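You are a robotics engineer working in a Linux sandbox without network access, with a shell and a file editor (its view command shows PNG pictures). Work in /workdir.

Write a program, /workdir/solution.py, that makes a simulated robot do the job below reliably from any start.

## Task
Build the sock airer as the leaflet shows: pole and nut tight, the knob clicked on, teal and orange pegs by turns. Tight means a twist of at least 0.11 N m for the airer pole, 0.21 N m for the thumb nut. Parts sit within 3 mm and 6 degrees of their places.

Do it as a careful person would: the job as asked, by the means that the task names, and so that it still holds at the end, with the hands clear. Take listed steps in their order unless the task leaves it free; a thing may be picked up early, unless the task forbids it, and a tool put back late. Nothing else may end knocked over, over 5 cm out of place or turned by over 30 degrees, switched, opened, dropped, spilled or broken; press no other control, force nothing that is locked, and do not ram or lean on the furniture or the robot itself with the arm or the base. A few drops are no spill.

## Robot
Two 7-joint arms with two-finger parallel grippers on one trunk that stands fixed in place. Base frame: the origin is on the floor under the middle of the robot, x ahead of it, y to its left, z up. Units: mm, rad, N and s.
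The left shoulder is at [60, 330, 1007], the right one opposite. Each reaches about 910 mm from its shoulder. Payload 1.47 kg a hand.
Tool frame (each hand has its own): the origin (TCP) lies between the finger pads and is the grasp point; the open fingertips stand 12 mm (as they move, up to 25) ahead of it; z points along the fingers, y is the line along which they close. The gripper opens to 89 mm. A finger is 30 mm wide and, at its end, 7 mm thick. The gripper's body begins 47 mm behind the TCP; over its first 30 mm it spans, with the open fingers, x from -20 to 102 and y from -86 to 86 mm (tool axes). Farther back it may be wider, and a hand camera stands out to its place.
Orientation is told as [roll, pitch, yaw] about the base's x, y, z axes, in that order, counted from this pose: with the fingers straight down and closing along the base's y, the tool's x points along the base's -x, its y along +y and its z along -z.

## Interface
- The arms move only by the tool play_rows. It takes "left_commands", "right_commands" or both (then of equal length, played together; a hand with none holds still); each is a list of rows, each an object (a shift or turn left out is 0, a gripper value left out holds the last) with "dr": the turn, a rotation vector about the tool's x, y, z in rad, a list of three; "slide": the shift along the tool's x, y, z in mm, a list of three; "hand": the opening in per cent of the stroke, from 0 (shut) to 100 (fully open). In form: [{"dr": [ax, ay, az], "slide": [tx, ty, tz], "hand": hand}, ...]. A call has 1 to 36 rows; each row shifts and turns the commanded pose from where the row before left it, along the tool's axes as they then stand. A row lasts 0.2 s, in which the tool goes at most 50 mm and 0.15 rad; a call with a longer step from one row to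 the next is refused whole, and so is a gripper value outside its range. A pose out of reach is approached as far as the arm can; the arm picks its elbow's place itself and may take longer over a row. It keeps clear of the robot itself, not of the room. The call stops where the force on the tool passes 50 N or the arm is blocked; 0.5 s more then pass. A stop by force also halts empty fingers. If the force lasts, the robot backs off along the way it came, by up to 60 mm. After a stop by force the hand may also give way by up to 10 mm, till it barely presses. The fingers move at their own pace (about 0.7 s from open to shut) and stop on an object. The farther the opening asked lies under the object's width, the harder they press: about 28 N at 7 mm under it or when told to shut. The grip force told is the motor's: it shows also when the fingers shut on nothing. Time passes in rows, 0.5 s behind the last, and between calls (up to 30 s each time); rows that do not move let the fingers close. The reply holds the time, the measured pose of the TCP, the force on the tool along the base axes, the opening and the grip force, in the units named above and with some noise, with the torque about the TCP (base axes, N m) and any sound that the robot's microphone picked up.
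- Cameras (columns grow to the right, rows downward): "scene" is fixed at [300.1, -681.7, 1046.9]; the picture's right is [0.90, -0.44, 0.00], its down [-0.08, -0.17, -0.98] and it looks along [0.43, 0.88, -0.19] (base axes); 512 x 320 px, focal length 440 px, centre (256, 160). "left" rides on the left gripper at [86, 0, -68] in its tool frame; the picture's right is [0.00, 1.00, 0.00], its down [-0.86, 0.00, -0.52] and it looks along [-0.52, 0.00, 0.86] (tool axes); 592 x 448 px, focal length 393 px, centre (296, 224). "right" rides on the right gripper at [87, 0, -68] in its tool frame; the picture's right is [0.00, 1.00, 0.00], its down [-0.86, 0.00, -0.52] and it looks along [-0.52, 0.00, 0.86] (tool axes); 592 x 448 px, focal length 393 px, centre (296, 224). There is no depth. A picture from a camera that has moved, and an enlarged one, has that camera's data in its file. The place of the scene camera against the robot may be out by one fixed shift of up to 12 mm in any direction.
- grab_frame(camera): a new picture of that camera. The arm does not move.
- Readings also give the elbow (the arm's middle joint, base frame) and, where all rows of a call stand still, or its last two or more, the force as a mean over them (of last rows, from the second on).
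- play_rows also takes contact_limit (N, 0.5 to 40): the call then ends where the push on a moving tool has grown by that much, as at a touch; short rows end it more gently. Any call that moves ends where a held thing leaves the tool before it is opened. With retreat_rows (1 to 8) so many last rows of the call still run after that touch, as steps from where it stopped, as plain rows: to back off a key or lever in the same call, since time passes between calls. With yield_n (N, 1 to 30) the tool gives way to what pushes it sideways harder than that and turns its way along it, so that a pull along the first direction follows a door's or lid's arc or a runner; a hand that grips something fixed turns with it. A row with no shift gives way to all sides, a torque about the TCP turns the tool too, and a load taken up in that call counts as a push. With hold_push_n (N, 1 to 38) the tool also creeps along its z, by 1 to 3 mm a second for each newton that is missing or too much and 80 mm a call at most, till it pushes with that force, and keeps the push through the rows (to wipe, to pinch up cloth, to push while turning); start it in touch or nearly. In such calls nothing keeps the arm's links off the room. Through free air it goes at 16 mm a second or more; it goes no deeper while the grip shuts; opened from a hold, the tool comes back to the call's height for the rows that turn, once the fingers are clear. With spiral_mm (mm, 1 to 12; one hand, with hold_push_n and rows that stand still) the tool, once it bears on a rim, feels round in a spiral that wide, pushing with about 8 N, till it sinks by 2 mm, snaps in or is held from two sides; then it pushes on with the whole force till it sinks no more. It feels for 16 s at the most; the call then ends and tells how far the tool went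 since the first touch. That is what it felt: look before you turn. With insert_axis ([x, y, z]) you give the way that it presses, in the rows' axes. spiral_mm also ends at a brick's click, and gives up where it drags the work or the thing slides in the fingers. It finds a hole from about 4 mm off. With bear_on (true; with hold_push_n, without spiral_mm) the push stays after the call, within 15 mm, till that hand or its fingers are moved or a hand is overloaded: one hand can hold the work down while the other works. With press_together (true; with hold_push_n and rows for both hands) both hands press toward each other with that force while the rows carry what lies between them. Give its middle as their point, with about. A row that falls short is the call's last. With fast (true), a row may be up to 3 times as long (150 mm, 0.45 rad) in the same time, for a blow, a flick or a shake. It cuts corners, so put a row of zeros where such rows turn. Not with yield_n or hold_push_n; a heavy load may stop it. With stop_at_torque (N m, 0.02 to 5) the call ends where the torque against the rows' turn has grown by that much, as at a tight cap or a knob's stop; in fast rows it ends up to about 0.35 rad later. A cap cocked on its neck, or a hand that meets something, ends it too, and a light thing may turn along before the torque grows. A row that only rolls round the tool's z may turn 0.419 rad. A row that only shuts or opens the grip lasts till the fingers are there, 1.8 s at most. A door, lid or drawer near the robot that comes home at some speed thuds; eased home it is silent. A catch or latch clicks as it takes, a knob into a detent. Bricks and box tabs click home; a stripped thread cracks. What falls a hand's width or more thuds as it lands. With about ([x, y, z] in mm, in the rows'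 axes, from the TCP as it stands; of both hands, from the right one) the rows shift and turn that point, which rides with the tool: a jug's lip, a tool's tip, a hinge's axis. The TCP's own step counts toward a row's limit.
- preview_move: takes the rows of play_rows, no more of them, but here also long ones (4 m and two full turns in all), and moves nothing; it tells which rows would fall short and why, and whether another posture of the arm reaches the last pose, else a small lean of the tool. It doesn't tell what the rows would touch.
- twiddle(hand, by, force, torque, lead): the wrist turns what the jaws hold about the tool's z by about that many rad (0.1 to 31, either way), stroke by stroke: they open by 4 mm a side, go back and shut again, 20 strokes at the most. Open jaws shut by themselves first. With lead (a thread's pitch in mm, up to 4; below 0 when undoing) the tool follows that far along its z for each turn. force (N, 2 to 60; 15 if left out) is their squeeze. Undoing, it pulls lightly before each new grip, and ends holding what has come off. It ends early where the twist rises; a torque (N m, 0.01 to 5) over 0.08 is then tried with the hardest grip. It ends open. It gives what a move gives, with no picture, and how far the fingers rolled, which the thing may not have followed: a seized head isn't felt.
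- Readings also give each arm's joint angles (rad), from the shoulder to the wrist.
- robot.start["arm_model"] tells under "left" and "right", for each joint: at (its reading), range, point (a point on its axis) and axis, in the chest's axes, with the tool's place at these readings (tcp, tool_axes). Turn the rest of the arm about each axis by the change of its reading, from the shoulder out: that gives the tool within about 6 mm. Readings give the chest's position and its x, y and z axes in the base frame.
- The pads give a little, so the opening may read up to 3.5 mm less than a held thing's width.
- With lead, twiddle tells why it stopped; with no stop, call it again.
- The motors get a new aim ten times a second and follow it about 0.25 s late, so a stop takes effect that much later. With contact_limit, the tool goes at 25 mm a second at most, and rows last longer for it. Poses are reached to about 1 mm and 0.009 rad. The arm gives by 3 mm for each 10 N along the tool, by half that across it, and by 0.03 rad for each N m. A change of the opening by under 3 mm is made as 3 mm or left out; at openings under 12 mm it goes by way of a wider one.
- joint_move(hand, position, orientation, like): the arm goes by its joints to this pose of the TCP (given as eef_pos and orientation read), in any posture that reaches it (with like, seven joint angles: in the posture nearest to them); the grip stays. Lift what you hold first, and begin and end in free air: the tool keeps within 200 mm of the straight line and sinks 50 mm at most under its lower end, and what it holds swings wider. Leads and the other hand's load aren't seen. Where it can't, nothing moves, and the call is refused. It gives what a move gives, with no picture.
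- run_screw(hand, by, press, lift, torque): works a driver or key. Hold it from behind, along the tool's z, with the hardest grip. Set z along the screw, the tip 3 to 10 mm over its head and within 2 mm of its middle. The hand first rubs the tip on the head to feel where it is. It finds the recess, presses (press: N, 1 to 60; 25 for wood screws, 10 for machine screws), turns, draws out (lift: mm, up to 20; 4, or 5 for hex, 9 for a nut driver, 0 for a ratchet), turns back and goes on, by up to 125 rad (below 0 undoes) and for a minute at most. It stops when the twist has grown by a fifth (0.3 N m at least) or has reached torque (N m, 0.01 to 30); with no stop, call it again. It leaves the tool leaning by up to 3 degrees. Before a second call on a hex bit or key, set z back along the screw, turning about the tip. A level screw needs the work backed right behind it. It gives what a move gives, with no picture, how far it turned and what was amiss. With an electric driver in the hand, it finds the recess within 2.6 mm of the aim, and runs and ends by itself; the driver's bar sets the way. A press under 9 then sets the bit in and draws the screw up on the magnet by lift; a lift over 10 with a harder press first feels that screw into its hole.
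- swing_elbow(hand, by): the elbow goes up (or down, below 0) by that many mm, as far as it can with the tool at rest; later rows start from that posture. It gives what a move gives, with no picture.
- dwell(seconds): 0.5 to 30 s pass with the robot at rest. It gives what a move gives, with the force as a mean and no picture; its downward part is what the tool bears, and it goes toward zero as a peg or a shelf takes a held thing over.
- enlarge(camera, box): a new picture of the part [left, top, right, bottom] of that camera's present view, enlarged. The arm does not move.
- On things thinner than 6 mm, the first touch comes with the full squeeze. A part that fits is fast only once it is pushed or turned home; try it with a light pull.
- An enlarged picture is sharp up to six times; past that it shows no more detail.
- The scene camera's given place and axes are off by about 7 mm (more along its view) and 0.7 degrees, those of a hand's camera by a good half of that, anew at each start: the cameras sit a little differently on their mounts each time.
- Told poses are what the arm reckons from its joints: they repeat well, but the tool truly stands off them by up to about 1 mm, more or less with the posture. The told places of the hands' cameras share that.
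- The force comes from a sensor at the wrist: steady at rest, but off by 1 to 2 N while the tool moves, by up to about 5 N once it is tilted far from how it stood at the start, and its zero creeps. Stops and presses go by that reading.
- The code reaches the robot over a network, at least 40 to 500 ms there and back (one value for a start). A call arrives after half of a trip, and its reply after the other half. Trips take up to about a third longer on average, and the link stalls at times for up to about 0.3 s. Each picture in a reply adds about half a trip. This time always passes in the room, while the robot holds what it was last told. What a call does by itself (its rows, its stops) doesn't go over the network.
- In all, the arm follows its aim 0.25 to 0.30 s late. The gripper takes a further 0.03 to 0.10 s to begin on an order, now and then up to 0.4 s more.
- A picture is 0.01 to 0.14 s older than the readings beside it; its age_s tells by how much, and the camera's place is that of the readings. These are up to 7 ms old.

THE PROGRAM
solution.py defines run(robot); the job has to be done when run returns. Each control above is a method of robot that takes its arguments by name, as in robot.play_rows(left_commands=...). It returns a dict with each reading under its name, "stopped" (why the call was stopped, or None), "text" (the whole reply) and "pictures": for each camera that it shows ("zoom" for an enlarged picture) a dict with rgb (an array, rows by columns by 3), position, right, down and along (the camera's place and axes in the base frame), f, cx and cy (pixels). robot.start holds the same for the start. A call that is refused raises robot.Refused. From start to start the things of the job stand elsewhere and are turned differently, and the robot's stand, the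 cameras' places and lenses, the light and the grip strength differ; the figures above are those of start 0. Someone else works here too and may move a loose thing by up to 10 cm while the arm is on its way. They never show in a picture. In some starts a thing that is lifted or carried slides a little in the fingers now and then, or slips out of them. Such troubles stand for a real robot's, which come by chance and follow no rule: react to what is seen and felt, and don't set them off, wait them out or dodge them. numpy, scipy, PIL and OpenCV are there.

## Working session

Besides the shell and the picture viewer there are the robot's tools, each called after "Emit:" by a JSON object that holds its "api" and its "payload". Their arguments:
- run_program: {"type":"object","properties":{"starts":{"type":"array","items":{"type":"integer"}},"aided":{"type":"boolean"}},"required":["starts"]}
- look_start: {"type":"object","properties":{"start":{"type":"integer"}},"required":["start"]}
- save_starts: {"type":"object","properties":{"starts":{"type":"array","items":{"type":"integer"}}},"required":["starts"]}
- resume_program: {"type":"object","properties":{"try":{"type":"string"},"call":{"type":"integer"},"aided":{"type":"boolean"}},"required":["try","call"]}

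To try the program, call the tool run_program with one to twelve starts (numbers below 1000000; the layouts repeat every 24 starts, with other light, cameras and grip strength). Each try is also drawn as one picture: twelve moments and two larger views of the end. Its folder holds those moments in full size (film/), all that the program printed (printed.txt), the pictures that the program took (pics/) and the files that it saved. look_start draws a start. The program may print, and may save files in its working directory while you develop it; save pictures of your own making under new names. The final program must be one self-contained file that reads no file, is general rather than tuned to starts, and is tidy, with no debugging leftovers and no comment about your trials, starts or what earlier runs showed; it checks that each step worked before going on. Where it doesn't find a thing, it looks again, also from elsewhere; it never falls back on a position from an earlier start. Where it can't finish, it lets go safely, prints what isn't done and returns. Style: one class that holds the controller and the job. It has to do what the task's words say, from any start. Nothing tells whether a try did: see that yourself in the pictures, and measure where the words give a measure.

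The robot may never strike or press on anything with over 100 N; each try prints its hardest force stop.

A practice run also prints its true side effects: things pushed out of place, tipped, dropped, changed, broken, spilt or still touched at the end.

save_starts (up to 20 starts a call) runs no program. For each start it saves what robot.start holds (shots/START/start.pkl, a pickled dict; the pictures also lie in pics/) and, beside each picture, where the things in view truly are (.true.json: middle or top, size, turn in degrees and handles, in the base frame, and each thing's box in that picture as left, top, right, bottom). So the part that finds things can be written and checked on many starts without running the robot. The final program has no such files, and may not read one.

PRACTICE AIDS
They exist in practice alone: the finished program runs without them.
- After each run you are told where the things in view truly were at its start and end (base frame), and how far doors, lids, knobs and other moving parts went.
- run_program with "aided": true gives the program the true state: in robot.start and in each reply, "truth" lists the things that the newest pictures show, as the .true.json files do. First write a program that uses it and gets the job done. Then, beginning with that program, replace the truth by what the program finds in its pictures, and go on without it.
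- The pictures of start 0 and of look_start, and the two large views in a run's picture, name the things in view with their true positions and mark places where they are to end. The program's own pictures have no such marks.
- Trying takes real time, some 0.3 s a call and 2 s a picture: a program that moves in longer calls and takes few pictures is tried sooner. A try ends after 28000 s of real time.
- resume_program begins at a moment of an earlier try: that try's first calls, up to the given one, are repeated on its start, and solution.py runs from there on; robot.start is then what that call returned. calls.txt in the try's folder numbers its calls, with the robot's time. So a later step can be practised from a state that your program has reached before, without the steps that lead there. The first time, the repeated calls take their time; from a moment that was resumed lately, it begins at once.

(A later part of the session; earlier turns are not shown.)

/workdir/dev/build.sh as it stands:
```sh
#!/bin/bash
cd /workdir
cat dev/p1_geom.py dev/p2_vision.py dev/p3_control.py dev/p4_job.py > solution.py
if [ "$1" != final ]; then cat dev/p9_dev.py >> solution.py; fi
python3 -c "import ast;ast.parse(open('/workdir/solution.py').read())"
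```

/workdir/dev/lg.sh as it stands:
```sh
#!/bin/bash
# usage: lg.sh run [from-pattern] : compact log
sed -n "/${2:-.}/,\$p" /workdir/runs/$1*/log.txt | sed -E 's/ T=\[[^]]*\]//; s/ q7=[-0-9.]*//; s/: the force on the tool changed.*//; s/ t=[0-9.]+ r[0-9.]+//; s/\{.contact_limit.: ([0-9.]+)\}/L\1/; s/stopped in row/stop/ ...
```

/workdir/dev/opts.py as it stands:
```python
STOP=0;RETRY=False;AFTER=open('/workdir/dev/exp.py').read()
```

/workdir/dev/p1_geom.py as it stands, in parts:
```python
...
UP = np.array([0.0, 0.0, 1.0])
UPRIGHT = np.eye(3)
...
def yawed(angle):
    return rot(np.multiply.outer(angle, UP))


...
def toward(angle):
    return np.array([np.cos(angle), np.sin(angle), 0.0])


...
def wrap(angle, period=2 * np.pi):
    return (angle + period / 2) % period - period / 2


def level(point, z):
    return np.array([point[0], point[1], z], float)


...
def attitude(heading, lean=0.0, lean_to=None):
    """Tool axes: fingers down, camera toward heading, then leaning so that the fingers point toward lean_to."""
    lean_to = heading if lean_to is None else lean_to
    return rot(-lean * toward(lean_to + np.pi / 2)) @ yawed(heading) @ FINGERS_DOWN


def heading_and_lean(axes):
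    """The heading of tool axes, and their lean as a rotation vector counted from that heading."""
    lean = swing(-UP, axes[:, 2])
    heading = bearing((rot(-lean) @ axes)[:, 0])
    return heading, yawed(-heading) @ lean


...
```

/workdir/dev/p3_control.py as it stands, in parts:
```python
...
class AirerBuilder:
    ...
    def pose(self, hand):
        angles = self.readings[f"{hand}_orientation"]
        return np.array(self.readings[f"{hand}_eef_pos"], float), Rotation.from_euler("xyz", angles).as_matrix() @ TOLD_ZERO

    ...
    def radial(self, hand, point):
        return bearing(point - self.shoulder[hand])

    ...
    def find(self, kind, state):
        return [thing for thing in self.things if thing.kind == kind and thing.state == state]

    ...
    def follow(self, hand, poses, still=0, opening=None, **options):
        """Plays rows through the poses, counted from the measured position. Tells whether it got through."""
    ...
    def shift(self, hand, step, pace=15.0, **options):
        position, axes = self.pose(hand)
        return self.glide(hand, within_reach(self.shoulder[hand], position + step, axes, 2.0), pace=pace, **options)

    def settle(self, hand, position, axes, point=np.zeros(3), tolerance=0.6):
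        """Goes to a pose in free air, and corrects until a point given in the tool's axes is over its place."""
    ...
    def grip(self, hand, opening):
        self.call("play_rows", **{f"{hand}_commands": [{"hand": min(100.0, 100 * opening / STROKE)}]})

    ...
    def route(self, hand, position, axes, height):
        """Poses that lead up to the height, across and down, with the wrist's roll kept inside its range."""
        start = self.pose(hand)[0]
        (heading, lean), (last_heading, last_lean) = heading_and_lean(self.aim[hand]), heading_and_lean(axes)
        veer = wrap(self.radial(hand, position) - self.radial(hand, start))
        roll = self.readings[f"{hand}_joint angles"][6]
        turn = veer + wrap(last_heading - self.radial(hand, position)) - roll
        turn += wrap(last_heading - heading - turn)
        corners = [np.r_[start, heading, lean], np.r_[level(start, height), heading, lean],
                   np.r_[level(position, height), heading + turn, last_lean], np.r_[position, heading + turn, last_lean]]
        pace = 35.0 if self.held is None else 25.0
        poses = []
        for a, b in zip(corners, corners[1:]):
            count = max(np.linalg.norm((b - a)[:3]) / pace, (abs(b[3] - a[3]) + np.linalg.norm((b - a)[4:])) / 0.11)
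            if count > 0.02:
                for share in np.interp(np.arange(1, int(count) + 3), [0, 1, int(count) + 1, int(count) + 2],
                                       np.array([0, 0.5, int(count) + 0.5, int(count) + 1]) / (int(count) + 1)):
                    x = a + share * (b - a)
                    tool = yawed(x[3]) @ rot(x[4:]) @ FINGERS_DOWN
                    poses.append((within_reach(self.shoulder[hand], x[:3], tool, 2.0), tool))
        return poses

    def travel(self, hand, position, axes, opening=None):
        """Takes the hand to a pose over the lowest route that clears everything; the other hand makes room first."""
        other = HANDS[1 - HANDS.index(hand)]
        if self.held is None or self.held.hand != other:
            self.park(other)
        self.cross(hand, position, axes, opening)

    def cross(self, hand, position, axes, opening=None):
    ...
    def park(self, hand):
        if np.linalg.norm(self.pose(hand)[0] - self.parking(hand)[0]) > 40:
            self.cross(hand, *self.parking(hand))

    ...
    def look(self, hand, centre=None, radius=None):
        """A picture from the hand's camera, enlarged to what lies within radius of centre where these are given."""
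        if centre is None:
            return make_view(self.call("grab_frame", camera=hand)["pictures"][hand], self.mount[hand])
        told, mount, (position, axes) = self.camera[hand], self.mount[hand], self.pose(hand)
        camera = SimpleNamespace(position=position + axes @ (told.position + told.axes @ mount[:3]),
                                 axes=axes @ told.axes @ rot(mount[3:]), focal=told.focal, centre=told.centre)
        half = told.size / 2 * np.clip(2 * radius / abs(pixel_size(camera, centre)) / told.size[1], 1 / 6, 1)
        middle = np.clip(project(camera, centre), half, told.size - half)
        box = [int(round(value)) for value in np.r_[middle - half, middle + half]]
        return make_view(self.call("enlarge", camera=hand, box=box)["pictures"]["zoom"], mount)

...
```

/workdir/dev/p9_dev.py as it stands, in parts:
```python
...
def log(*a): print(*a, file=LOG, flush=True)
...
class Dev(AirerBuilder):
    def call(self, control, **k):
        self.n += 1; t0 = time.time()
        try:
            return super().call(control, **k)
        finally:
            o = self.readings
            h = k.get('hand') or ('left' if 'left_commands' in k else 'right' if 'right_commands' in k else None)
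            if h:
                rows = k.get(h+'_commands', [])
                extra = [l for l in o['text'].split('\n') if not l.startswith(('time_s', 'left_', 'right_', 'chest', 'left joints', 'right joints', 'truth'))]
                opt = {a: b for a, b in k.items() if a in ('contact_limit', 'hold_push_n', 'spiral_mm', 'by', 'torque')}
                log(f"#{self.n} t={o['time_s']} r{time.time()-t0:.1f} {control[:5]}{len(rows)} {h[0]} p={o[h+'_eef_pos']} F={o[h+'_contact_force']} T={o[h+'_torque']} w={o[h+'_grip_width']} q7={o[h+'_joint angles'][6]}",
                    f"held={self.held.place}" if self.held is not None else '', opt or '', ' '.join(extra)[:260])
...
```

Emit:
{"api": "resume_program", "payload": {"try": "017_start4", "call": 113, "aided": true}}

```text
start 4: the program ran to its end; ended at 397 s after 18 calls; force stops 0; side effects: none; picture: runs/018_start4/film.png
truly, at the start (base frame, mm): airer foot middle [714.0, 235.0, 756.0], turned -98.0 degrees; bearing bush middle [824.0, -127.0, 753.0], turned -96.0 degrees; airer hub middle [660.0, 46.0, 752.0], turned -112.0 degrees; airer arm middle [574.0, 493.0, 762.0], turned -95.0 degrees; dolly peg middle [644.0, -147.0, 781.0], turned -58.0 degrees; airer arm middle [616.0, 489.0, 762.0], turned -95.0 degrees; dolly peg middle [665.0, -181.0, 781.0], turned -58.0 degrees; airer arm middle [657.0, 485.0, 762.0], turned -95.0 degrees; dolly peg middle [686.0, -215.0, 781.0], turned -58.0 degrees; airer arm middle [699.0, 481.0, 762.0], turned -95.0 degrees; dolly peg middle [678.0, -126.0, 781.0], turned -58.0 degrees; airer arm middle [741.0, 478.0, 762.0], turned -95.0 degrees; dolly peg middle [699.0, -160.0, 781.0], turned -58.0 degrees; airer arm middle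 [783.0, 474.0, 762.0], turned -95.0 degrees; dolly peg middle [720.0, -194.0, 781.0], turned -58.0 degrees; clamp disc middle [831.0, -62.0, 753.0], turned -96.0 degrees
truly, at the end (base frame, mm): airer foot middle [600.0, 210.0, 756.0], turned -102.0 degrees; bearing bush middle [824.0, -127.0, 753.0], turned -96.0 degrees; airer hub middle [660.0, 46.0, 752.0], turned -112.0 degrees; airer arm middle [574.0, 493.0, 762.0], turned -95.0 degrees; dolly peg middle [644.0, -147.0, 781.0], turned -58.0 degrees; airer arm middle [616.0, 489.0, 762.0], turned -95.0 degrees; dolly peg middle [665.0, -181.0, 781.0], turned -58.0 degrees; airer arm middle [657.0, 485.0, 762.0], turned -95.0 degrees; airer arm middle [699.0, 481.0, 762.0], turned -95.0 degrees; airer arm middle [741.0, 478.0, 762.0], turned -95.0 degrees; airer arm middle [783.0, 474.0, 762.0], turned -95.0 degrees; clamp disc middle [831.0, -62.0, 753.0], turned -96.0 degrees; airer pole middle [600.0, 210.0, 851.0], turned -49.0 degrees; thumb nut middle [549.0, 30.0, 747.0], turned -112.0 degrees; top knob middle [585.0, -67.0, 755.0], turned -101.0 degrees; arm rest middle [680.0, 499.0, 752.0], turned -95.0 degrees
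/workdir/runs/012_start4/ck_182.8_599.9_-500.0.pkl 20.65880000000006
real 88 cpu 0
```

```bash
cd /workdir && cut -c1-420 runs/018*/log.txt
```

```text
[{'name': 'airer foot', 'centre': [600.0, 210.0, 756.0], 'size': [140.0, 136.0, 32.0], 'yaw': -102.0, 'tilt': 0, 'foot_top_z': [740.0, 772.0]}, {'name': 'bearing bush', 'centre': [824.0, -127.0, 753.0], 'size': [32.0, 32.0, 10.0], 'yaw': -96.0, 'tilt': 0, 'foot_top_z': [748.0, 758.0]}, {'name': 'airer hub', 'centre': [660.0, 46.0, 752.0], 'size': [59.0, 59.0, 24.0], 'yaw': -112.0, 'tilt': 0, 'foot_top_z': [740.0, 764
  TRUTH [{'name': 'airer foot', 'centre': [600.0, 210.0, 756.0], 'yaw': -102.0, 'tilt': 0, 'foot_top_z': [740.0, 772.0]}, {'name': 'bearing bush', 'centre': [824.0, -127.0, 753.0], 'yaw': -96.0, 'tilt': 0, 'foot_top_z': [748.0, 758.0]}, {'name': 'airer hub', 'centre': [660.0, 46.0, 752.0], 'yaw': -112.0, 'tilt': 0, 'foot_top_z': [740.0, 764.0]}, {'name': 'airer arm', 'centre': [574.0, 493.0, 762.0], 'yaw': -95.0, 'ti
#76 t=281.4 r1.3 play_9 l p=[601.2, 210.2, 927.9] F=[0.2, -0.4, 0.1] T=[0.06, 0.05, -0.01] w=22.0 q7=0.162   
#77 t=307.9 r20.0 twidd0 l p=[599.8, 209.2, 927.2] F=[0.0, -0.5, -0.2] T=[0.08, 0.0, -0.02] w=16.0 q7=0.318  {'by': 5, 'torque': 0.05} fingers rolled: 3.019 strokes: 4 stopped: the twist at the wrist rose to the torque asked for
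  TRUTH [{'name': 'airer foot', 'centre': [600.0, 210.0, 756.0], 'yaw': -102.0, 'tilt': 0, 'foot_top_z': [740.0, 772.0]}, {'name': 'bearing bush', 'centre': [824.0, -127.0, 753.0], 'yaw': -96.0, 'tilt': 0, 'foot_top_z': [748.0, 758.0]}, {'name': 'airer hub', 'centre': [660.0, 46.0, 752.0], 'yaw': -112.0, 'tilt': 0, 'foot_top_z': [740.0, 764.0]}, {'name': 'airer arm', 'centre': [574.0, 493.0, 762.0], 'yaw': -95.0, 'ti
#79 t=320.4 r8.9 twidd0 l p=[600.0, 209.4, 927.2] F=[0.1, -0.6, -0.2] T=[0.1, 0.03, -0.01] w=16.0 q7=0.255  {'by': 1, 'torque': 0.08} fingers rolled: 0.017 strokes: 2 stopped: the twist at the wrist rose to the torque asked for
  TRUTH [{'name': 'airer foot', 'centre': [600.0, 210.0, 756.0], 'yaw': -102.0, 'tilt': 0, 'foot_top_z': [740.0, 772.0]}, {'name': 'bearing bush', 'centre': [824.0, -127.0, 753.0], 'yaw': -96.0, 'tilt': 0, 'foot_top_z': [748.0, 758.0]}, {'name': 'airer hub', 'centre': [660.0, 46.0, 752.0], 'yaw': -112.0, 'tilt': 0, 'foot_top_z': [740.0, 764.0]}, {'name': 'airer arm', 'centre': [574.0, 493.0, 762.0], 'yaw': -95.0, 'ti
#81 t=333.4 r9.0 twidd0 l p=[600.1, 209.4, 927.2] F=[-0.1, -0.1, 0.1] T=[0.02, 0.0, -0.02] w=16.0 q7=0.131  {'by': 1, 'torque': 0.1} fingers rolled: 0.017 strokes: 2 stopped: the twist at the wrist rose to the torque asked for
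  TRUTH [{'name': 'airer foot', 'centre': [600.0, 210.0, 756.0], 'yaw': -102.0, 'tilt': 0, 'foot_top_z': [740.0, 772.0]}, {'name': 'bearing bush', 'centre': [824.0, -127.0, 753.0], 'yaw': -96.0, 'tilt': 0, 'foot_top_z': [748.0, 758.0]}, {'name': 'airer hub', 'centre': [660.0, 46.0, 752.0], 'yaw': -112.0, 'tilt': 0, 'foot_top_z': [740.0, 764.0]}, {'name': 'airer arm', 'centre': [574.0, 493.0, 762.0], 'yaw': -95.0, 'ti
#83 t=349.3 r12.1 twidd0 l p=[600.0, 208.9, 927.4] F=[0.2, -0.1, 0.1] T=[0.01, 0.04, -0.01] w=16.8 q7=-0.796  {'by': 1, 'torque': 0.12} fingers rolled: 0.995 strokes: 2
  TRUTH [{'name': 'airer foot', 'centre': [600.0, 210.0, 756.0], 'yaw': -102.0, 'tilt': 0, 'foot_top_z': [740.0, 772.0]}, {'name': 'bearing bush', 'centre': [824.0, -127.0, 753.0], 'yaw': -96.0, 'tilt': 0, 'foot_top_z': [748.0, 758.0]}, {'name': 'airer hub', 'centre': [660.0, 46.0, 752.0], 'yaw': -112.0, 'tilt': 0, 'foot_top_z': [740.0, 764.0]}, {'name': 'airer arm', 'centre': [574.0, 493.0, 762.0], 'yaw': -95.0, 'ti
#85 t=358.4 r6.4 twidd0 l p=[599.9, 209.3, 927.4] F=[0.1, -0.5, -0.3] T=[0.07, 0.02, 0.0] w=16.0 q7=-1.744  {'by': 1, 'torque': 0.13} fingers rolled: 0.995 strokes: 1
  TRUTH [{'name': 'airer foot', 'centre': [600.0, 210.0, 756.0], 'yaw': -102.0, 'tilt': 0, 'foot_top_z': [740.0, 772.0]}, {'name': 'bearing bush', 'centre': [824.0, -127.0, 753.0], 'yaw': -96.0, 'tilt': 0, 'foot_top_z': [748.0, 758.0]}, {'name': 'airer hub', 'centre': [660.0, 46.0, 752.0], 'yaw': -112.0, 'tilt': 0, 'foot_top_z': [740.0, 764.0]}, {'name': 'airer arm', 'centre': [574.0, 493.0, 762.0], 'yaw': -95.0, 'ti
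#87 t=366.6 r5.8 twidd0 l p=[600.0, 209.5, 927.3] F=[-0.1, -0.4, -0.2] T=[0.05, -0.01, -0.01] w=16.0 q7=-2.698  {'by': 1, 'torque': 0.14} fingers rolled: 0.995 strokes: 1
  TRUTH [{'name': 'airer foot', 'centre': [600.0, 210.0, 756.0], 'yaw': -102.0, 'tilt': 0, 'foot_top_z': [740.0, 772.0]}, {'name': 'bearing bush', 'centre': [824.0, -127.0, 753.0], 'yaw': -96.0, 'tilt': 0, 'foot_top_z': [748.0, 758.0]}, {'name': 'airer hub', 'centre': [660.0, 46.0, 752.0], 'yaw': -112.0, 'tilt': 0, 'foot_top_z': [740.0, 764.0]}, {'name': 'airer arm', 'centre': [574.0, 493.0, 762.0], 'yaw': -95.0, 'ti
#89 t=381.9 r10.3 twidd0 l p=[600.7, 209.7, 927.2] F=[-0.1, -0.4, -0.1] T=[0.05, 0.0, -0.02] w=16.8 q7=-2.637  {'by': 1, 'torque': 0.16} fingers rolled: 0.995 strokes: 1
  TRUTH [{'name': 'airer foot', 'centre': [600.0, 210.0, 756.0], 'yaw': -102.0, 'tilt': 0, 'foot_top_z': [740.0, 772.0]}, {'name': 'bearing bush', 'centre': [824.0, -127.0, 753.0], 'yaw': -96.0, 'tilt': 0, 'foot_top_z': [748.0, 758.0]}, {'name': 'airer hub', 'centre': [660.0, 46.0, 752.0], 'yaw': -112.0, 'tilt': 0, 'foot_top_z': [740.0, 764.0]}, {'name': 'airer arm', 'centre': [574.0, 493.0, 762.0], 'yaw': -95.0, 'ti
#91 t=396.9 r10.2 twidd0 l p=[600.4, 209.6, 927.0] F=[-0.4, -0.6, 0.0] T=[0.09, -0.05, -0.02] w=16.0 q7=-2.67  {'by': 1, 'torque': 0.25} fingers rolled: 0.995 strokes: 1
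  TRUTH [{'name': 'airer foot', 'centre': [600.0, 210.0, 756.0], 'yaw': -102.0, 'tilt': 0, 'foot_top_z': [740.0, 772.0]}, {'name': 'bearing bush', 'centre': [824.0, -127.0, 753.0], 'yaw': -96.0, 'tilt': 0, 'foot_top_z': [748.0, 758.0]}, {'name': 'airer hub', 'centre': [660.0, 46.0, 752.0], 'yaw': -112.0, 'tilt': 0, 'foot_top_z': [740.0, 764.0]}, {'name': 'airer arm', 'centre': [574.0, 493.0, 762.0], 'yaw': -95.0, 'ti
```

```bash
cd /workdir && grep TRUTH runs/018*/log.txt | python3 -c "
import sys,re
for l in sys.stdin:
    m=re.search(r\"\{'name': 'airer pole'[^}]*\}\",l); print(m.group(0) if m else None, l[-8:].strip())
"
```

```text
{'name': 'airer pole', 'centre': [600.0, 210.0, 852.0], 'yaw': 133.0, 'tilt': 0, 'foot_top_z': [759.0, 944.0]} ]}] 0.1
{'name': 'airer pole', 'centre': [600.0, 210.0, 851.0], 'yaw': -42.0, 'tilt': 0, 'foot_top_z': [758.0, 944.0]} ]}] 0.0
{'name': 'airer pole', 'centre': [600.0, 210.0, 851.0], 'yaw': -46.0, 'tilt': 0, 'foot_top_z': [758.0, 944.0]} ]}] 0.1
{'name': 'airer pole', 'centre': [600.0, 210.0, 851.0], 'yaw': -48.0, 'tilt': 0, 'foot_top_z': [758.0, 944.0]} ]}] 0.0
{'name': 'airer pole', 'centre': [600.0, 210.0, 851.0], 'yaw': -48.0, 'tilt': 0, 'foot_top_z': [758.0, 944.0]} ]}] 0.0
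{'name': 'airer pole', 'centre': [600.0, 210.0, 851.0], 'yaw': -48.0, 'tilt': 0, 'foot_top_z': [758.0, 944.0]} ]}] 0.0
{'name': 'airer pole', 'centre': [600.0, 210.0, 851.0], 'yaw': -49.0, 'tilt': 0, 'foot_top_z': [758.0, 944.0]} ]}] 0.1
{'name': 'airer pole', 'centre': [600.0, 210.0, 851.0], 'yaw': -49.0, 'tilt': 0, 'foot_top_z': [758.0, 944.0]} ]}] 0.0
{'name': 'airer pole', 'centre': [600.0, 210.0, 851.0], 'yaw': -49.0, 'tilt': 0, 'foot_top_z': [758.0, 944.0]} ]}] 0.1
```

```bash
cd /workdir
cat > dev/exp.py <<'EOF'
h='left'
d.readings.update(d.robot.start); d.aim[h]=d.pose(h)[1]
def truth():
    r=d.call('grab_frame', camera='scene')
    log('  TRUTH', [(x['name'],x['centre'],x['yaw'],x['tilt']) for x in r['truth'] if x['name'] in('airer pole','airer foot')])
pole=d.find('pole','loose')[0]; pole.state='fitted'; pole.place=np.array([600.2,209.4,758]); pole.axes=UPRIGHT
d.shift(h,60*UP)
pt=level(pole.place,845); rad=d.radial(h,pt)
for tq in (0.10,0.13,0.16,0.20,0.26):
    ax=attitude(rad+0.3,1.15)
    if tq==0.10:
        d.travel(h,pt-65*ax[:,2],ax,45.)
    d.settle(h,pt,ax)
    d.grip(h,0); log(d.readings['left_gripper_force'])
    p=d.pose(h)[0]
    ok=d.follow(h,[(p,yawed(-a)@d.aim[h]) for a in np.arange(0.03,0.6,0.03)],stop_at_torque=tq)
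    log('turned',wrap(heading_and_lean(d.pose(h)[1])[0]-rad-0.3))
    d.grip(h,36)
    truth()
EOF
dev/build.sh
```

```text
(no output)
```

Emit:
{"api": "resume_program", "payload": {"try": "018_start4", "call": 116, "aided": true}}

```text
start 4: the program ran to its end; ended at 350 s after 27 calls; force stops 0; side effects: none; picture: runs/019_start4/film.png
truly, at the start (base frame, mm): airer foot middle [714.0, 235.0, 756.0], turned -98.0 degrees; bearing bush middle [824.0, -127.0, 753.0], turned -96.0 degrees; airer hub middle [660.0, 46.0, 752.0], turned -112.0 degrees; airer arm middle [574.0, 493.0, 762.0], turned -95.0 degrees; dolly peg middle [644.0, -147.0, 781.0], turned -58.0 degrees; airer arm middle [616.0, 489.0, 762.0], turned -95.0 degrees; dolly peg middle [665.0, -181.0, 781.0], turned -58.0 degrees; airer arm middle [657.0, 485.0, 762.0], turned -95.0 degrees; dolly peg middle [686.0, -215.0, 781.0], turned -58.0 degrees; airer arm middle [699.0, 481.0, 762.0], turned -95.0 degrees; dolly peg middle [678.0, -126.0, 781.0], turned -58.0 degrees; airer arm middle [741.0, 478.0, 762.0], turned -95.0 degrees; dolly peg middle [699.0, -160.0, 781.0], turned -58.0 degrees; airer arm middle [783.0, 474.0, 762.0], turned -95.0 degrees; dolly peg middle [720.0, -194.0, 781.0], turned -58.0 degrees; clamp disc middle [831.0, -62.0, 753.0], turned -96.0 degrees
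truly, at the end (base frame, mm): airer foot middle [600.0, 210.0, 756.0], turned -102.0 degrees; bearing bush middle [824.0, -127.0, 753.0], turned -96.0 degrees; airer hub middle [660.0, 46.0, 752.0], turned -112.0 degrees; airer arm middle [574.0, 493.0, 762.0], turned -95.0 degrees; dolly peg middle [644.0, -147.0, 781.0], turned -58.0 degrees; airer arm middle [616.0, 489.0, 762.0], turned -95.0 degrees; dolly peg middle [665.0, -181.0, 781.0], turned -58.0 degrees; airer arm middle [657.0, 485.0, 762.0], turned -95.0 degrees; dolly peg middle [686.0, -215.0, 781.0], turned -58.0 degrees; airer arm middle [699.0, 481.0, 762.0], turned -95.0 degrees; airer arm middle [741.0, 478.0, 762.0], turned -95.0 degrees; dolly peg middle [699.0, -160.0, 781.0], turned -58.0 degrees; airer arm middle [783.0, 474.0, 762.0], turned -95.0 degrees; dolly peg middle [720.0, -194.0, 781.0], turned -58.0 degrees; clamp disc middle [831.0, -62.0, 753.0], turned -96.0 degrees; airer pole middle [600.0, 210.0, 851.0], turned -62.0 degrees
/workdir/runs/012_start4/ck_182.8_599.9_-500.0.pkl 25.918799999999916
real 29 cpu 0
```

```bash
cd /workdir && cut -c1-220 runs/019*/log.txt
```

```text
#75 t=309.6 r0.9 play_5 l p=[599.5, 209.2, 987.1] F=[0.3, -0.1, -0.5] T=[0.0, 0.04, -0.01] w=16.0 q7=0.337   
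#76 t=314.4 r2.3 play_20 l p=[540.5, 204.6, 871.4] F=[1.7, 0.2, 3.0] T=[0.02, 0.52, 0.03] w=45.2 q7=2.801   
#77 t=316.3 r1.0 play_6 l p=[600.1, 209.0, 845.4] F=[1.8, 0.3, 3.3] T=[0.0, 0.56, 0.0] w=45.2 q7=2.89   
#78 t=317.7 r1.0 play_1 l p=[601.3, 209.5, 845.0] F=[1.7, 1.0, 2.9] T=[-0.01, 0.52, -0.01] w=17.2 q7=2.892   
28.0
#79 t=319.5 r1.6 play_19 l p=[601.1, 209.5, 845.0] F=[1.9, 0.8, 3.2] T=[-0.03, 0.52, -0.04] w=17.2 q7=2.69   stopped in row 1 (left hand): the torque grew by the amount asked; the commanded pose is now the measured one
turned -0.003934920267058217
#80 t=320.7 r0.7 play_1 l p=[601.2, 209.6, 845.1] F=[1.7, 0.4, 3.2] T=[0.0, 0.54, -0.02] w=36.4 q7=2.69   
  TRUTH [('airer foot', [600.0, 210.0, 756.0], -102.0, 0), ('airer pole', [600.0, 210.0, 851.0], -42.0, 0)]
#82 t=322.4 r0.7 play_3 l p=[600.1, 209.1, 845.2] F=[1.7, 0.4, 2.8] T=[0.01, 0.5, -0.02] w=36.4 q7=2.686   
#83 t=323.8 r1.0 play_1 l p=[600.1, 209.5, 845.2] F=[1.6, 1.5, 3.3] T=[0.0, 0.55, -0.03] w=17.2 q7=2.686   
27.6
#84 t=325.8 r1.7 play_19 l p=[600.1, 209.5, 845.2] F=[1.4, 0.4, 2.8] T=[0.05, 0.47, -0.15] w=17.2 q7=2.751   stopped in row 4 (left hand): the torque grew by the amount asked; the commanded pose is now the measured one
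turned -0.08841916045465137
#85 t=327.2 r0.9 play_1 l p=[600.1, 209.5, 845.2] F=[1.6, 0.0, 3.2] T=[0.06, 0.55, 0.02] w=36.4 q7=2.747   
  TRUTH [('airer foot', [600.0, 210.0, 756.0], -102.0, 0), ('airer pole', [600.0, 210.0, 851.0], -48.0, 0)]
#87 t=329.1 r0.8 play_4 l p=[600.4, 209.3, 845.1] F=[1.7, 0.5, 3.3] T=[-0.01, 0.55, -0.02] w=36.4 q7=2.686   
#88 t=330.2 r0.8 play_1 l p=[600.3, 209.5, 845.2] F=[1.6, 0.8, 3.3] T=[0.0, 0.53, 0.02] w=17.2 q7=2.688   
27.5
#89 t=331.7 r1.2 play_19 l p=[600.3, 209.5, 845.1] F=[1.6, -0.5, 3.3] T=[0.06, 0.56, -0.02] w=17.2 q7=2.73   stopped in row 3 (left hand): the torque grew by the amount asked; the commanded pose is now the measured one
turned -0.05618936972421551
#90 t=332.9 r0.7 play_1 l p=[600.3, 209.6, 845.2] F=[1.5, -0.1, 3.2] T=[0.05, 0.54, 0.03] w=36.4 q7=2.73   
  TRUTH [('airer foot', [600.0, 210.0, 756.0], -102.0, 0), ('airer pole', [600.0, 210.0, 851.0], -51.0, 0)]
#92 t=334.5 r0.7 play_3 l p=[600.5, 209.3, 845.2] F=[1.4, 0.1, 2.7] T=[0.03, 0.46, 0.03] w=36.4 q7=2.691   
#93 t=335.9 r0.9 play_1 l p=[600.4, 209.5, 845.2] F=[1.6, 0.9, 3.3] T=[0.01, 0.56, 0.06] w=17.2 q7=2.686   
28.2
#94 t=339.1 r2.8 play_19 l p=[600.5, 209.4, 845.2] F=[1.5, 0.2, 3.0] T=[0.09, 0.52, -0.2] w=17.2 q7=2.805   stopped in row 7 (left hand): the torque grew by the amount asked; the commanded pose is now the measured one
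turned -0.15906862742805083
#95 t=340.2 r0.7 play_1 l p=[600.5, 209.3, 845.2] F=[1.9, 0.3, 3.3] T=[0.08, 0.58, -0.04] w=36.4 q7=2.798   
  TRUTH [('airer foot', [600.0, 210.0, 756.0], -102.0, 0), ('airer pole', [600.0, 210.0, 851.0], -59.0, 0)]
#97 t=342.1 r0.9 play_4 l p=[600.3, 209.8, 844.9] F=[1.5, 0.2, 3.1] T=[0.02, 0.54, 0.02] w=36.4 q7=2.69   
#98 t=343.5 r0.8 play_1 l p=[600.3, 209.6, 845.0] F=[1.6, -0.5, 3.2] T=[0.04, 0.54, 0.01] w=17.6 q7=2.69   
27.8
#99 t=348.3 r4.2 play_19 l p=[600.1, 209.4, 844.9] F=[1.4, 0.9, 4.0] T=[0.15, 0.46, -0.22] w=17.2 q7=2.857   stopped in row 11 (left hand): the torque grew by the amount asked; the commanded pose is now the measured one
turned -0.278120227446645
#100 t=349.5 r0.9 play_1 l p=[600.1, 209.3, 844.9] F=[1.1, 0.4, 2.9] T=[0.12, 0.47, -0.09] w=36.4 q7=2.85   
  TRUTH [('airer foot', [600.0, 210.0, 756.0], -102.0, 0), ('airer pole', [600.0, 210.0, 851.0], -62.0, 0)]
```

```bash
cd /workdir && python3 - <<'EOF'
import re
p='dev/p9_dev.py'; s=open(p).read()
s=s.replace("q7={o[h+'_joint angles'][6]}","q=[{' '.join('%.1f'%v for v in o[h+'_joint angles'])}]")
open(p,'w').write(s)
p='dev/lg.sh'; s=open(p).read()
s=s.replace("s/ q7=[-0-9.]*//;","${Q:-s/ q=\\[[^]]*\\]//;}").replace("sed -E 's/ T=\\[[^]]*\\]//; ${Q:-s/ q=\\[[^]]*\\]//;}","sed -E \"${T:-s/ T=\\[[^]]*\\]//;} ${Q:-s/ q=\\[[^]]*\\]//;}\"'")
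open(p,'w').write(s)
p='dev/p3_control.py'; s=open(p).read()
s=s.replace('''        roll = self.readings[f"{hand}_joint angles"][6]
        turn = veer + wrap(last_heading - self.radial(hand, position)) - roll
        turn += wrap(last_heading - heading - turn)
''','''        turn = veer + wrap(last_heading - self.radial(hand, position)) - wrap(heading - self.radial(hand, start))
''')
open(p,'w').write(s)
EOF
cat dev/lg.sh
cat > dev/exp.py <<'EOF'
h='left'
d.readings.update(d.robot.start); d.aim[h]=d.pose(h)[1]
def truth():
    r=d.call('grab_frame', camera='scene')
    log('  TRUTH', [(x['name'],x['centre'],x['yaw'],x['tilt']) for x in r['truth'] if x['name'] in('airer pole','airer foot')])
pole=d.find('pole','loose')[0]; pole.state='fitted'; pole.place=np.array([600.2,209.4,758]); pole.axes=UPRIGHT
d.shift(h,60*UP)
pt=level(pole.place,845); rad=d.radial(h,pt)
for k in range(2):
    ax=attitude(rad-0.8,1.15)
    if k==0:
        d.travel(h,pt-65*ax[:,2],ax,45.)
    d.settle(h,pt,ax)
    d.grip(h,0); log(d.readings['left_gripper_force'])
    p=d.pose(h)[0]
    ok=d.follow(h,[(p,yawed(-a)@d.aim[h]) for a in np.arange(0.03,0.46,0.03)])
    d.call('dwell',seconds=.5);log(d.readings['left_torque']);d.call('dwell',seconds=.5);log(d.readings['left_torque'])
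    d.grip(h,36)
    d.call('dwell',seconds=.5);log(d.readings['left_torque']);d.call('dwell',seconds=.5);log(d.readings['left_torque'])
    truth()
d.shift(h,-65*d.pose(h)[1][:,2])
d.park(h)
for r in (500,600,700):
  for z in (800,950):
    for lean in (0.3,0.6,0.9):
        log('r',r,'z',z,'lean',lean)
        d.cross(h,d.shoulder[h]*[1,1,0]+r*toward(0.6)+(z+40)*UP,attitude(0.6,lean))
d.park(h)
EOF
dev/build.sh
```

```text
#!/bin/bash
# usage: lg.sh run [from-pattern] : compact log
sed -n "/${2:-.}/,\$p" /workdir/runs/$1*/log.txt | sed -E "${T:-s/ T=\[[^]]*\]//;} ${Q:-s/ q=\[[^]]*\]//;}"' s/: the force on the tool changed.*//; s/ t=[0-9.]+ r[0-9.]+//; s/\{.contact_limit.: ([0-9.]+)\}/L\1/; s/stopped in row/stop/; s/ \((left|right) hand\)//; s/  +/ /g' | cut -c1-${W:-200}
```

Emit:
{"api": "resume_program", "payload": {"try": "018_start4", "call": 116, "aided": true}}

```text
start 4: the program ran to its end; ended at 406 s after 42 calls; force stops 0; side effects: none; picture: runs/020_start4/film.png
truly, at the start (base frame, mm): airer foot middle [714.0, 235.0, 756.0], turned -98.0 degrees; bearing bush middle [824.0, -127.0, 753.0], turned -96.0 degrees; airer hub middle [660.0, 46.0, 752.0], turned -112.0 degrees; airer arm middle [574.0, 493.0, 762.0], turned -95.0 degrees; dolly peg middle [644.0, -147.0, 781.0], turned -58.0 degrees; airer arm middle [616.0, 489.0, 762.0], turned -95.0 degrees; dolly peg middle [665.0, -181.0, 781.0], turned -58.0 degrees; airer arm middle [657.0, 485.0, 762.0], turned -95.0 degrees; dolly peg middle [686.0, -215.0, 781.0], turned -58.0 degrees; airer arm middle [699.0, 481.0, 762.0], turned -95.0 degrees; dolly peg middle [678.0, -126.0, 781.0], turned -58.0 degrees; airer arm middle [741.0, 478.0, 762.0], turned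 -95.0 degrees; dolly peg middle [699.0, -160.0, 781.0], turned -58.0 degrees; airer arm middle [783.0, 474.0, 762.0], turned -95.0 degrees; dolly peg middle [720.0, -194.0, 781.0], turned -58.0 degrees; clamp disc middle [831.0, -62.0, 753.0], turned -96.0 degrees
truly, at the end (base frame, mm): airer foot middle [600.0, 210.0, 756.0], turned -102.0 degrees; bearing bush middle [824.0, -127.0, 753.0], turned -96.0 degrees; airer hub middle [660.0, 46.0, 752.0], turned -112.0 degrees; airer arm middle [574.0, 493.0, 762.0], turned -95.0 degrees; dolly peg middle [644.0, -147.0, 781.0], turned -58.0 degrees; airer arm middle [616.0, 489.0, 762.0], turned -95.0 degrees; dolly peg middle [665.0, -181.0, 781.0], turned -58.0 degrees; airer arm middle [657.0, 485.0, 762.0], turned -95.0 degrees; dolly peg middle [686.0, -215.0, 781.0], turned -58.0 degrees; airer arm middle [699.0, 481.0, 762.0], turned -95.0 degrees; airer arm middle [741.0, 478.0, 762.0], turned -95.0 degrees; dolly peg middle [699.0, -160.0, 781.0], turned -58.0 degrees; airer arm middle [783.0, 474.0, 762.0], turned -95.0 degrees; dolly peg middle [720.0, -194.0, 781.0], turned -58.0 degrees; clamp disc middle [831.0, -62.0, 753.0], turned -96.0 degrees; airer pole middle [600.0, 210.0, 851.0], turned -62.0 degrees
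/workdir/runs/012_start4/ck_182.8_599.9_-500.0.pkl 25.918799999999916
real 53 cpu 1
```

```bash
cd /workdir && T=";" Q=";" dev/lg.sh 020
```

```text
#75 play_5 l p=[599.5, 209.2, 987.1] F=[0.3, -0.1, -0.5] T=[0.0, 0.04, -0.01] w=16.0 q=[0.6 0.3 -0.4 1.6 0.1 1.2 0.3] 
#76 play_33 l p=[568.9, 259.9, 870.8] F=[-0.9, -0.3, 2.0] T=[0.27, 0.13, 0.08] w=45.2 q=[1.7 -1.0 -1.7 2.4 0.8 0.2 -2.1] 
#77 play_6 l p=[600.6, 209.4, 845.7] F=[-0.9, -0.3, 1.4] T=[0.22, 0.08, 0.08] w=45.2 q=[1.9 -1.1 -1.8 2.3 0.8 0.1 -2.2] 
#78 play_1 l p=[600.3, 209.2, 845.5] F=[-1.9, -0.9, 1.7] T=[0.22, 0.09, 0.01] w=17.6 q=[1.9 -1.1 -1.8 2.3 0.8 0.1 -2.2] 
27.9
#79 play_15 l p=[600.1, 208.8, 845.4] F=[-2.4, -2.6, 0.9] T=[0.2, -0.13, 0.35] w=17.2 q=[2.1 -1.0 -2.1 2.0 0.5 0.8 -2.0] 
[0.11, -0.13, 0.29]
[0.19, -0.13, 0.26]
#82 play_1 l p=[600.5, 209.6, 845.3] F=[-1.6, -0.5, 0.6] T=[0.12, -0.06, 0.15] w=36.4 q=[2.1 -1.0 -2.1 2.0 0.5 0.8 -2.0] 
[0.11, -0.07, 0.15]
[0.11, -0.08, 0.18]
 TRUTH [('airer foot', [600.0, 210.0, 756.0], -102.0, 0), ('airer pole', [600.0, 210.0, 851.0], -62.0, 0)]
#86 play_8 l p=[600.0, 209.6, 845.8] F=[-0.9, 0.0, 1.6] T=[0.22, 0.09, 0.05] w=36.4 q=[1.9 -1.1 -1.8 2.3 0.8 0.1 -2.2] 
#87 play_1 l p=[600.0, 209.7, 845.8] F=[-1.0, -0.2, 1.8] T=[0.26, 0.08, 0.07] w=17.2 q=[1.9 -1.1 -1.8 2.3 0.8 0.1 -2.2] 
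28.0
#88 play_15 l p=[600.1, 208.9, 845.8] F=[-2.2, -2.3, 1.4] T=[0.13, -0.08, 0.26] w=17.2 q=[2.1 -1.0 -2.1 2.0 0.5 0.8 -2.1] 
[0.13, -0.07, 0.18]
[0.13, -0.07, 0.22]
#91 play_1 l p=[600.4, 209.4, 845.2] F=[-1.6, -0.2, 1.0] T=[0.15, -0.06, 0.15] w=36.4 q=[2.1 -1.0 -2.1 2.0 0.5 0.8 -2.1] 
[0.16, -0.06, 0.15]
[0.17, -0.05, 0.14]
 TRUTH [('airer foot', [600.0, 210.0, 756.0], -102.0, 0), ('airer pole', [600.0, 210.0, 851.0], -62.0, 0)]
#95 play_5 l p=[594.3, 268.8, 872.4] F=[-1.2, -0.7, 0.7] T=[0.14, -0.04, 0.11] w=36.4 q=[2.0 -0.9 -2.1 1.9 0.5 0.9 -2.0] 
#96 play_34 l p=[403.8, 494.7, 1060.2] F=[1.0, -0.2, 0.7] T=[0.04, 0.18, 0.03] w=36.4 q=[-0.3 -0.6 -0.1 2.4 -0.1 1.0 -0.0] 
#97 play_3 l p=[400.1, 500.1, 1059.9] F=[0.8, 0.1, 0.6] T=[-0.01, 0.15, 0.01] w=36.4 q=[-0.3 -0.6 -0.1 2.4 -0.1 1.0 -0.0] 
r 500 z 800 lean 0.3
#98 play_15 l p=[472.4, 611.7, 839.2] F=[0.7, -0.1, 0.9] T=[0.01, 0.14, 0.03] w=36.4 q=[-0.4 0.1 -0.2 2.4 0.1 0.3 -0.1] 
r 500 z 800 lean 0.6
#99 play_8 l p=[472.4, 612.4, 840.2] F=[1.4, 0.3, 1.1] T=[-0.07, 0.26, 0.07] w=36.4 q=[-0.7 0.2 0.2 2.6 0.2 -0.2 -0.2] 
r 500 z 800 lean 0.9
#100 play_6 l p=[472.9, 612.3, 840.5] F=[2.0, 0.5, 2.2] T=[-0.14, 0.39, 0.12] w=36.4 q=[-0.8 0.3 0.3 2.7 0.1 -0.8 -0.1] 
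r 500 z 950 lean 0.3
#101 play_15 l p=[473.1, 611.9, 990.4] F=[0.8, 0.0, 0.5] T=[0.0, 0.14, 0.02] w=36.4 q=[-0.3 -0.1 -0.3 2.2 -0.1 0.8 0.0] 
r 500 z 950 lean 0.6
#102 play_6 l p=[472.2, 612.5, 990.3] F=[1.5, -0.2, 1.3] T=[-0.01, 0.28, 0.12] w=36.4 q=[-0.3 -0.2 -0.3 2.5 -0.2 0.3 0.2] 
r 500 z 950 lean 0.9
#103 play_6 l p=[472.8, 611.8, 990.1] F=[1.9, 0.8, 2.1] T=[-0.17, 0.39, 0.1] w=36.4 q=[-0.8 -0.2 0.1 2.7 -0.4 -0.2 0.4] 
r 600 z 800 lean 0.3
#104 play_15 l p=[555.6, 669.1, 840.2] F=[0.4, -0.4, 0.5] T=[0.04, 0.08, 0.02] w=36.4 q=[-0.2 0.5 -0.4 2.0 0.4 0.5 -0.3] 
r 600 z 800 lean 0.6
#105 play_6 l p=[554.6, 668.4, 840.3] F=[1.5, 0.0, 1.7] T=[-0.06, 0.3, 0.09] w=36.4 q=[-0.4 0.4 -0.1 2.2 0.6 -0.0 -0.6] 
r 600 z 800 lean 0.9
#106 play_6 l p=[555.5, 669.3, 839.9] F=[1.9, 0.8, 2.4] T=[-0.18, 0.4, 0.09] w=36.4 q=[-1.1 0.6 0.6 2.3 0.4 -0.6 -0.5] 
r 600 z 950 lean 0.3
#107 play_15 l p=[555.8, 668.4, 989.9] F=[0.9, -0.3, 0.4] T=[0.05, 0.15, 0.04] w=36.4 q=[-0.1 0.2 -0.5 1.8 0.2 0.8 -0.1] 
r 600 z 950 lean 0.6
#108 play_6 l p=[554.8, 668.2, 990.0] F=[1.3, 0.3, 1.4] T=[-0.07, 0.27, 0.08] w=36.4 q=[-0.1 0.1 -0.5 2.1 0.1 0.3 -0.1] 
r 600 z 950 lean 0.9
#109 play_6 l p=[554.8, 669.7, 990.1] F=[1.4, 0.7, 2.4] T=[-0.16, 0.37, 0.08] w=36.4 q=[-0.7 0.1 0.2 2.3 0.4 -0.2 -0.4] 
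r 700 z 800 lean 0.3
#110 play_15 l p=[638.2, 724.4, 839.7] F=[1.0, -0.3, 0.6] T=[0.05, 0.16, 0.05] w=36.4 q=[-0.3 0.8 -0.4 1.5 0.4 0.7 -0.2] 
r 700 z 800 lean 0.6
#111 play_6 l p=[637.1, 725.4, 840.1] F=[1.7, -0.3, 1.3] T=[0.0, 0.3, 0.12] w=36.4 q=[-0.3 0.7 -0.2 1.8 0.6 0.2 -0.4] 
r 700 z 800 lean 0.9
#112 play_6 l p=[638.3, 724.8, 840.5] F=[2.0, 0.5, 2.2] T=[-0.15, 0.4, 0.12] w=36.4 q=[-0.9 0.7 0.4 1.9 0.6 -0.4 -0.7] 
r 700 z 950 lean 0.3
#113 play_15 l p=[637.9, 725.5, 989.5] F=[0.6, 0.2, 0.3] T=[-0.01, 0.1, 0.02] w=36.4 q=[-0.2 0.6 -0.6 1.3 0.4 1.0 -0.2] 
r 700 z 950 lean 0.6
#114 play_6 l p=[637.6, 724.9, 990.3] F=[1.2, 0.3, 1.3] T=[-0.07, 0.24, 0.06] w=36.4 q=[-0.1 0.5 -0.5 1.7 0.4 0.5 -0.3] 
r 700 z 950 lean 0.9
#115 play_6 l p=[637.9, 725.2, 990.2] F=[1.8, 0.3, 2.3] T=[-0.14, 0.39, 0.14] w=36.4 q=[-0.4 0.4 -0.2 1.9 0.7 -0.0 -0.6] 
#116 play_16 l p=[399.8, 500.0, 1060.6] F=[0.9, 0.0, 0.7] T=[0.01, 0.15, 0.02] w=36.4 q=[0.1 -0.6 -0.4 2.4 -0.3 1.1 0.2] 
```

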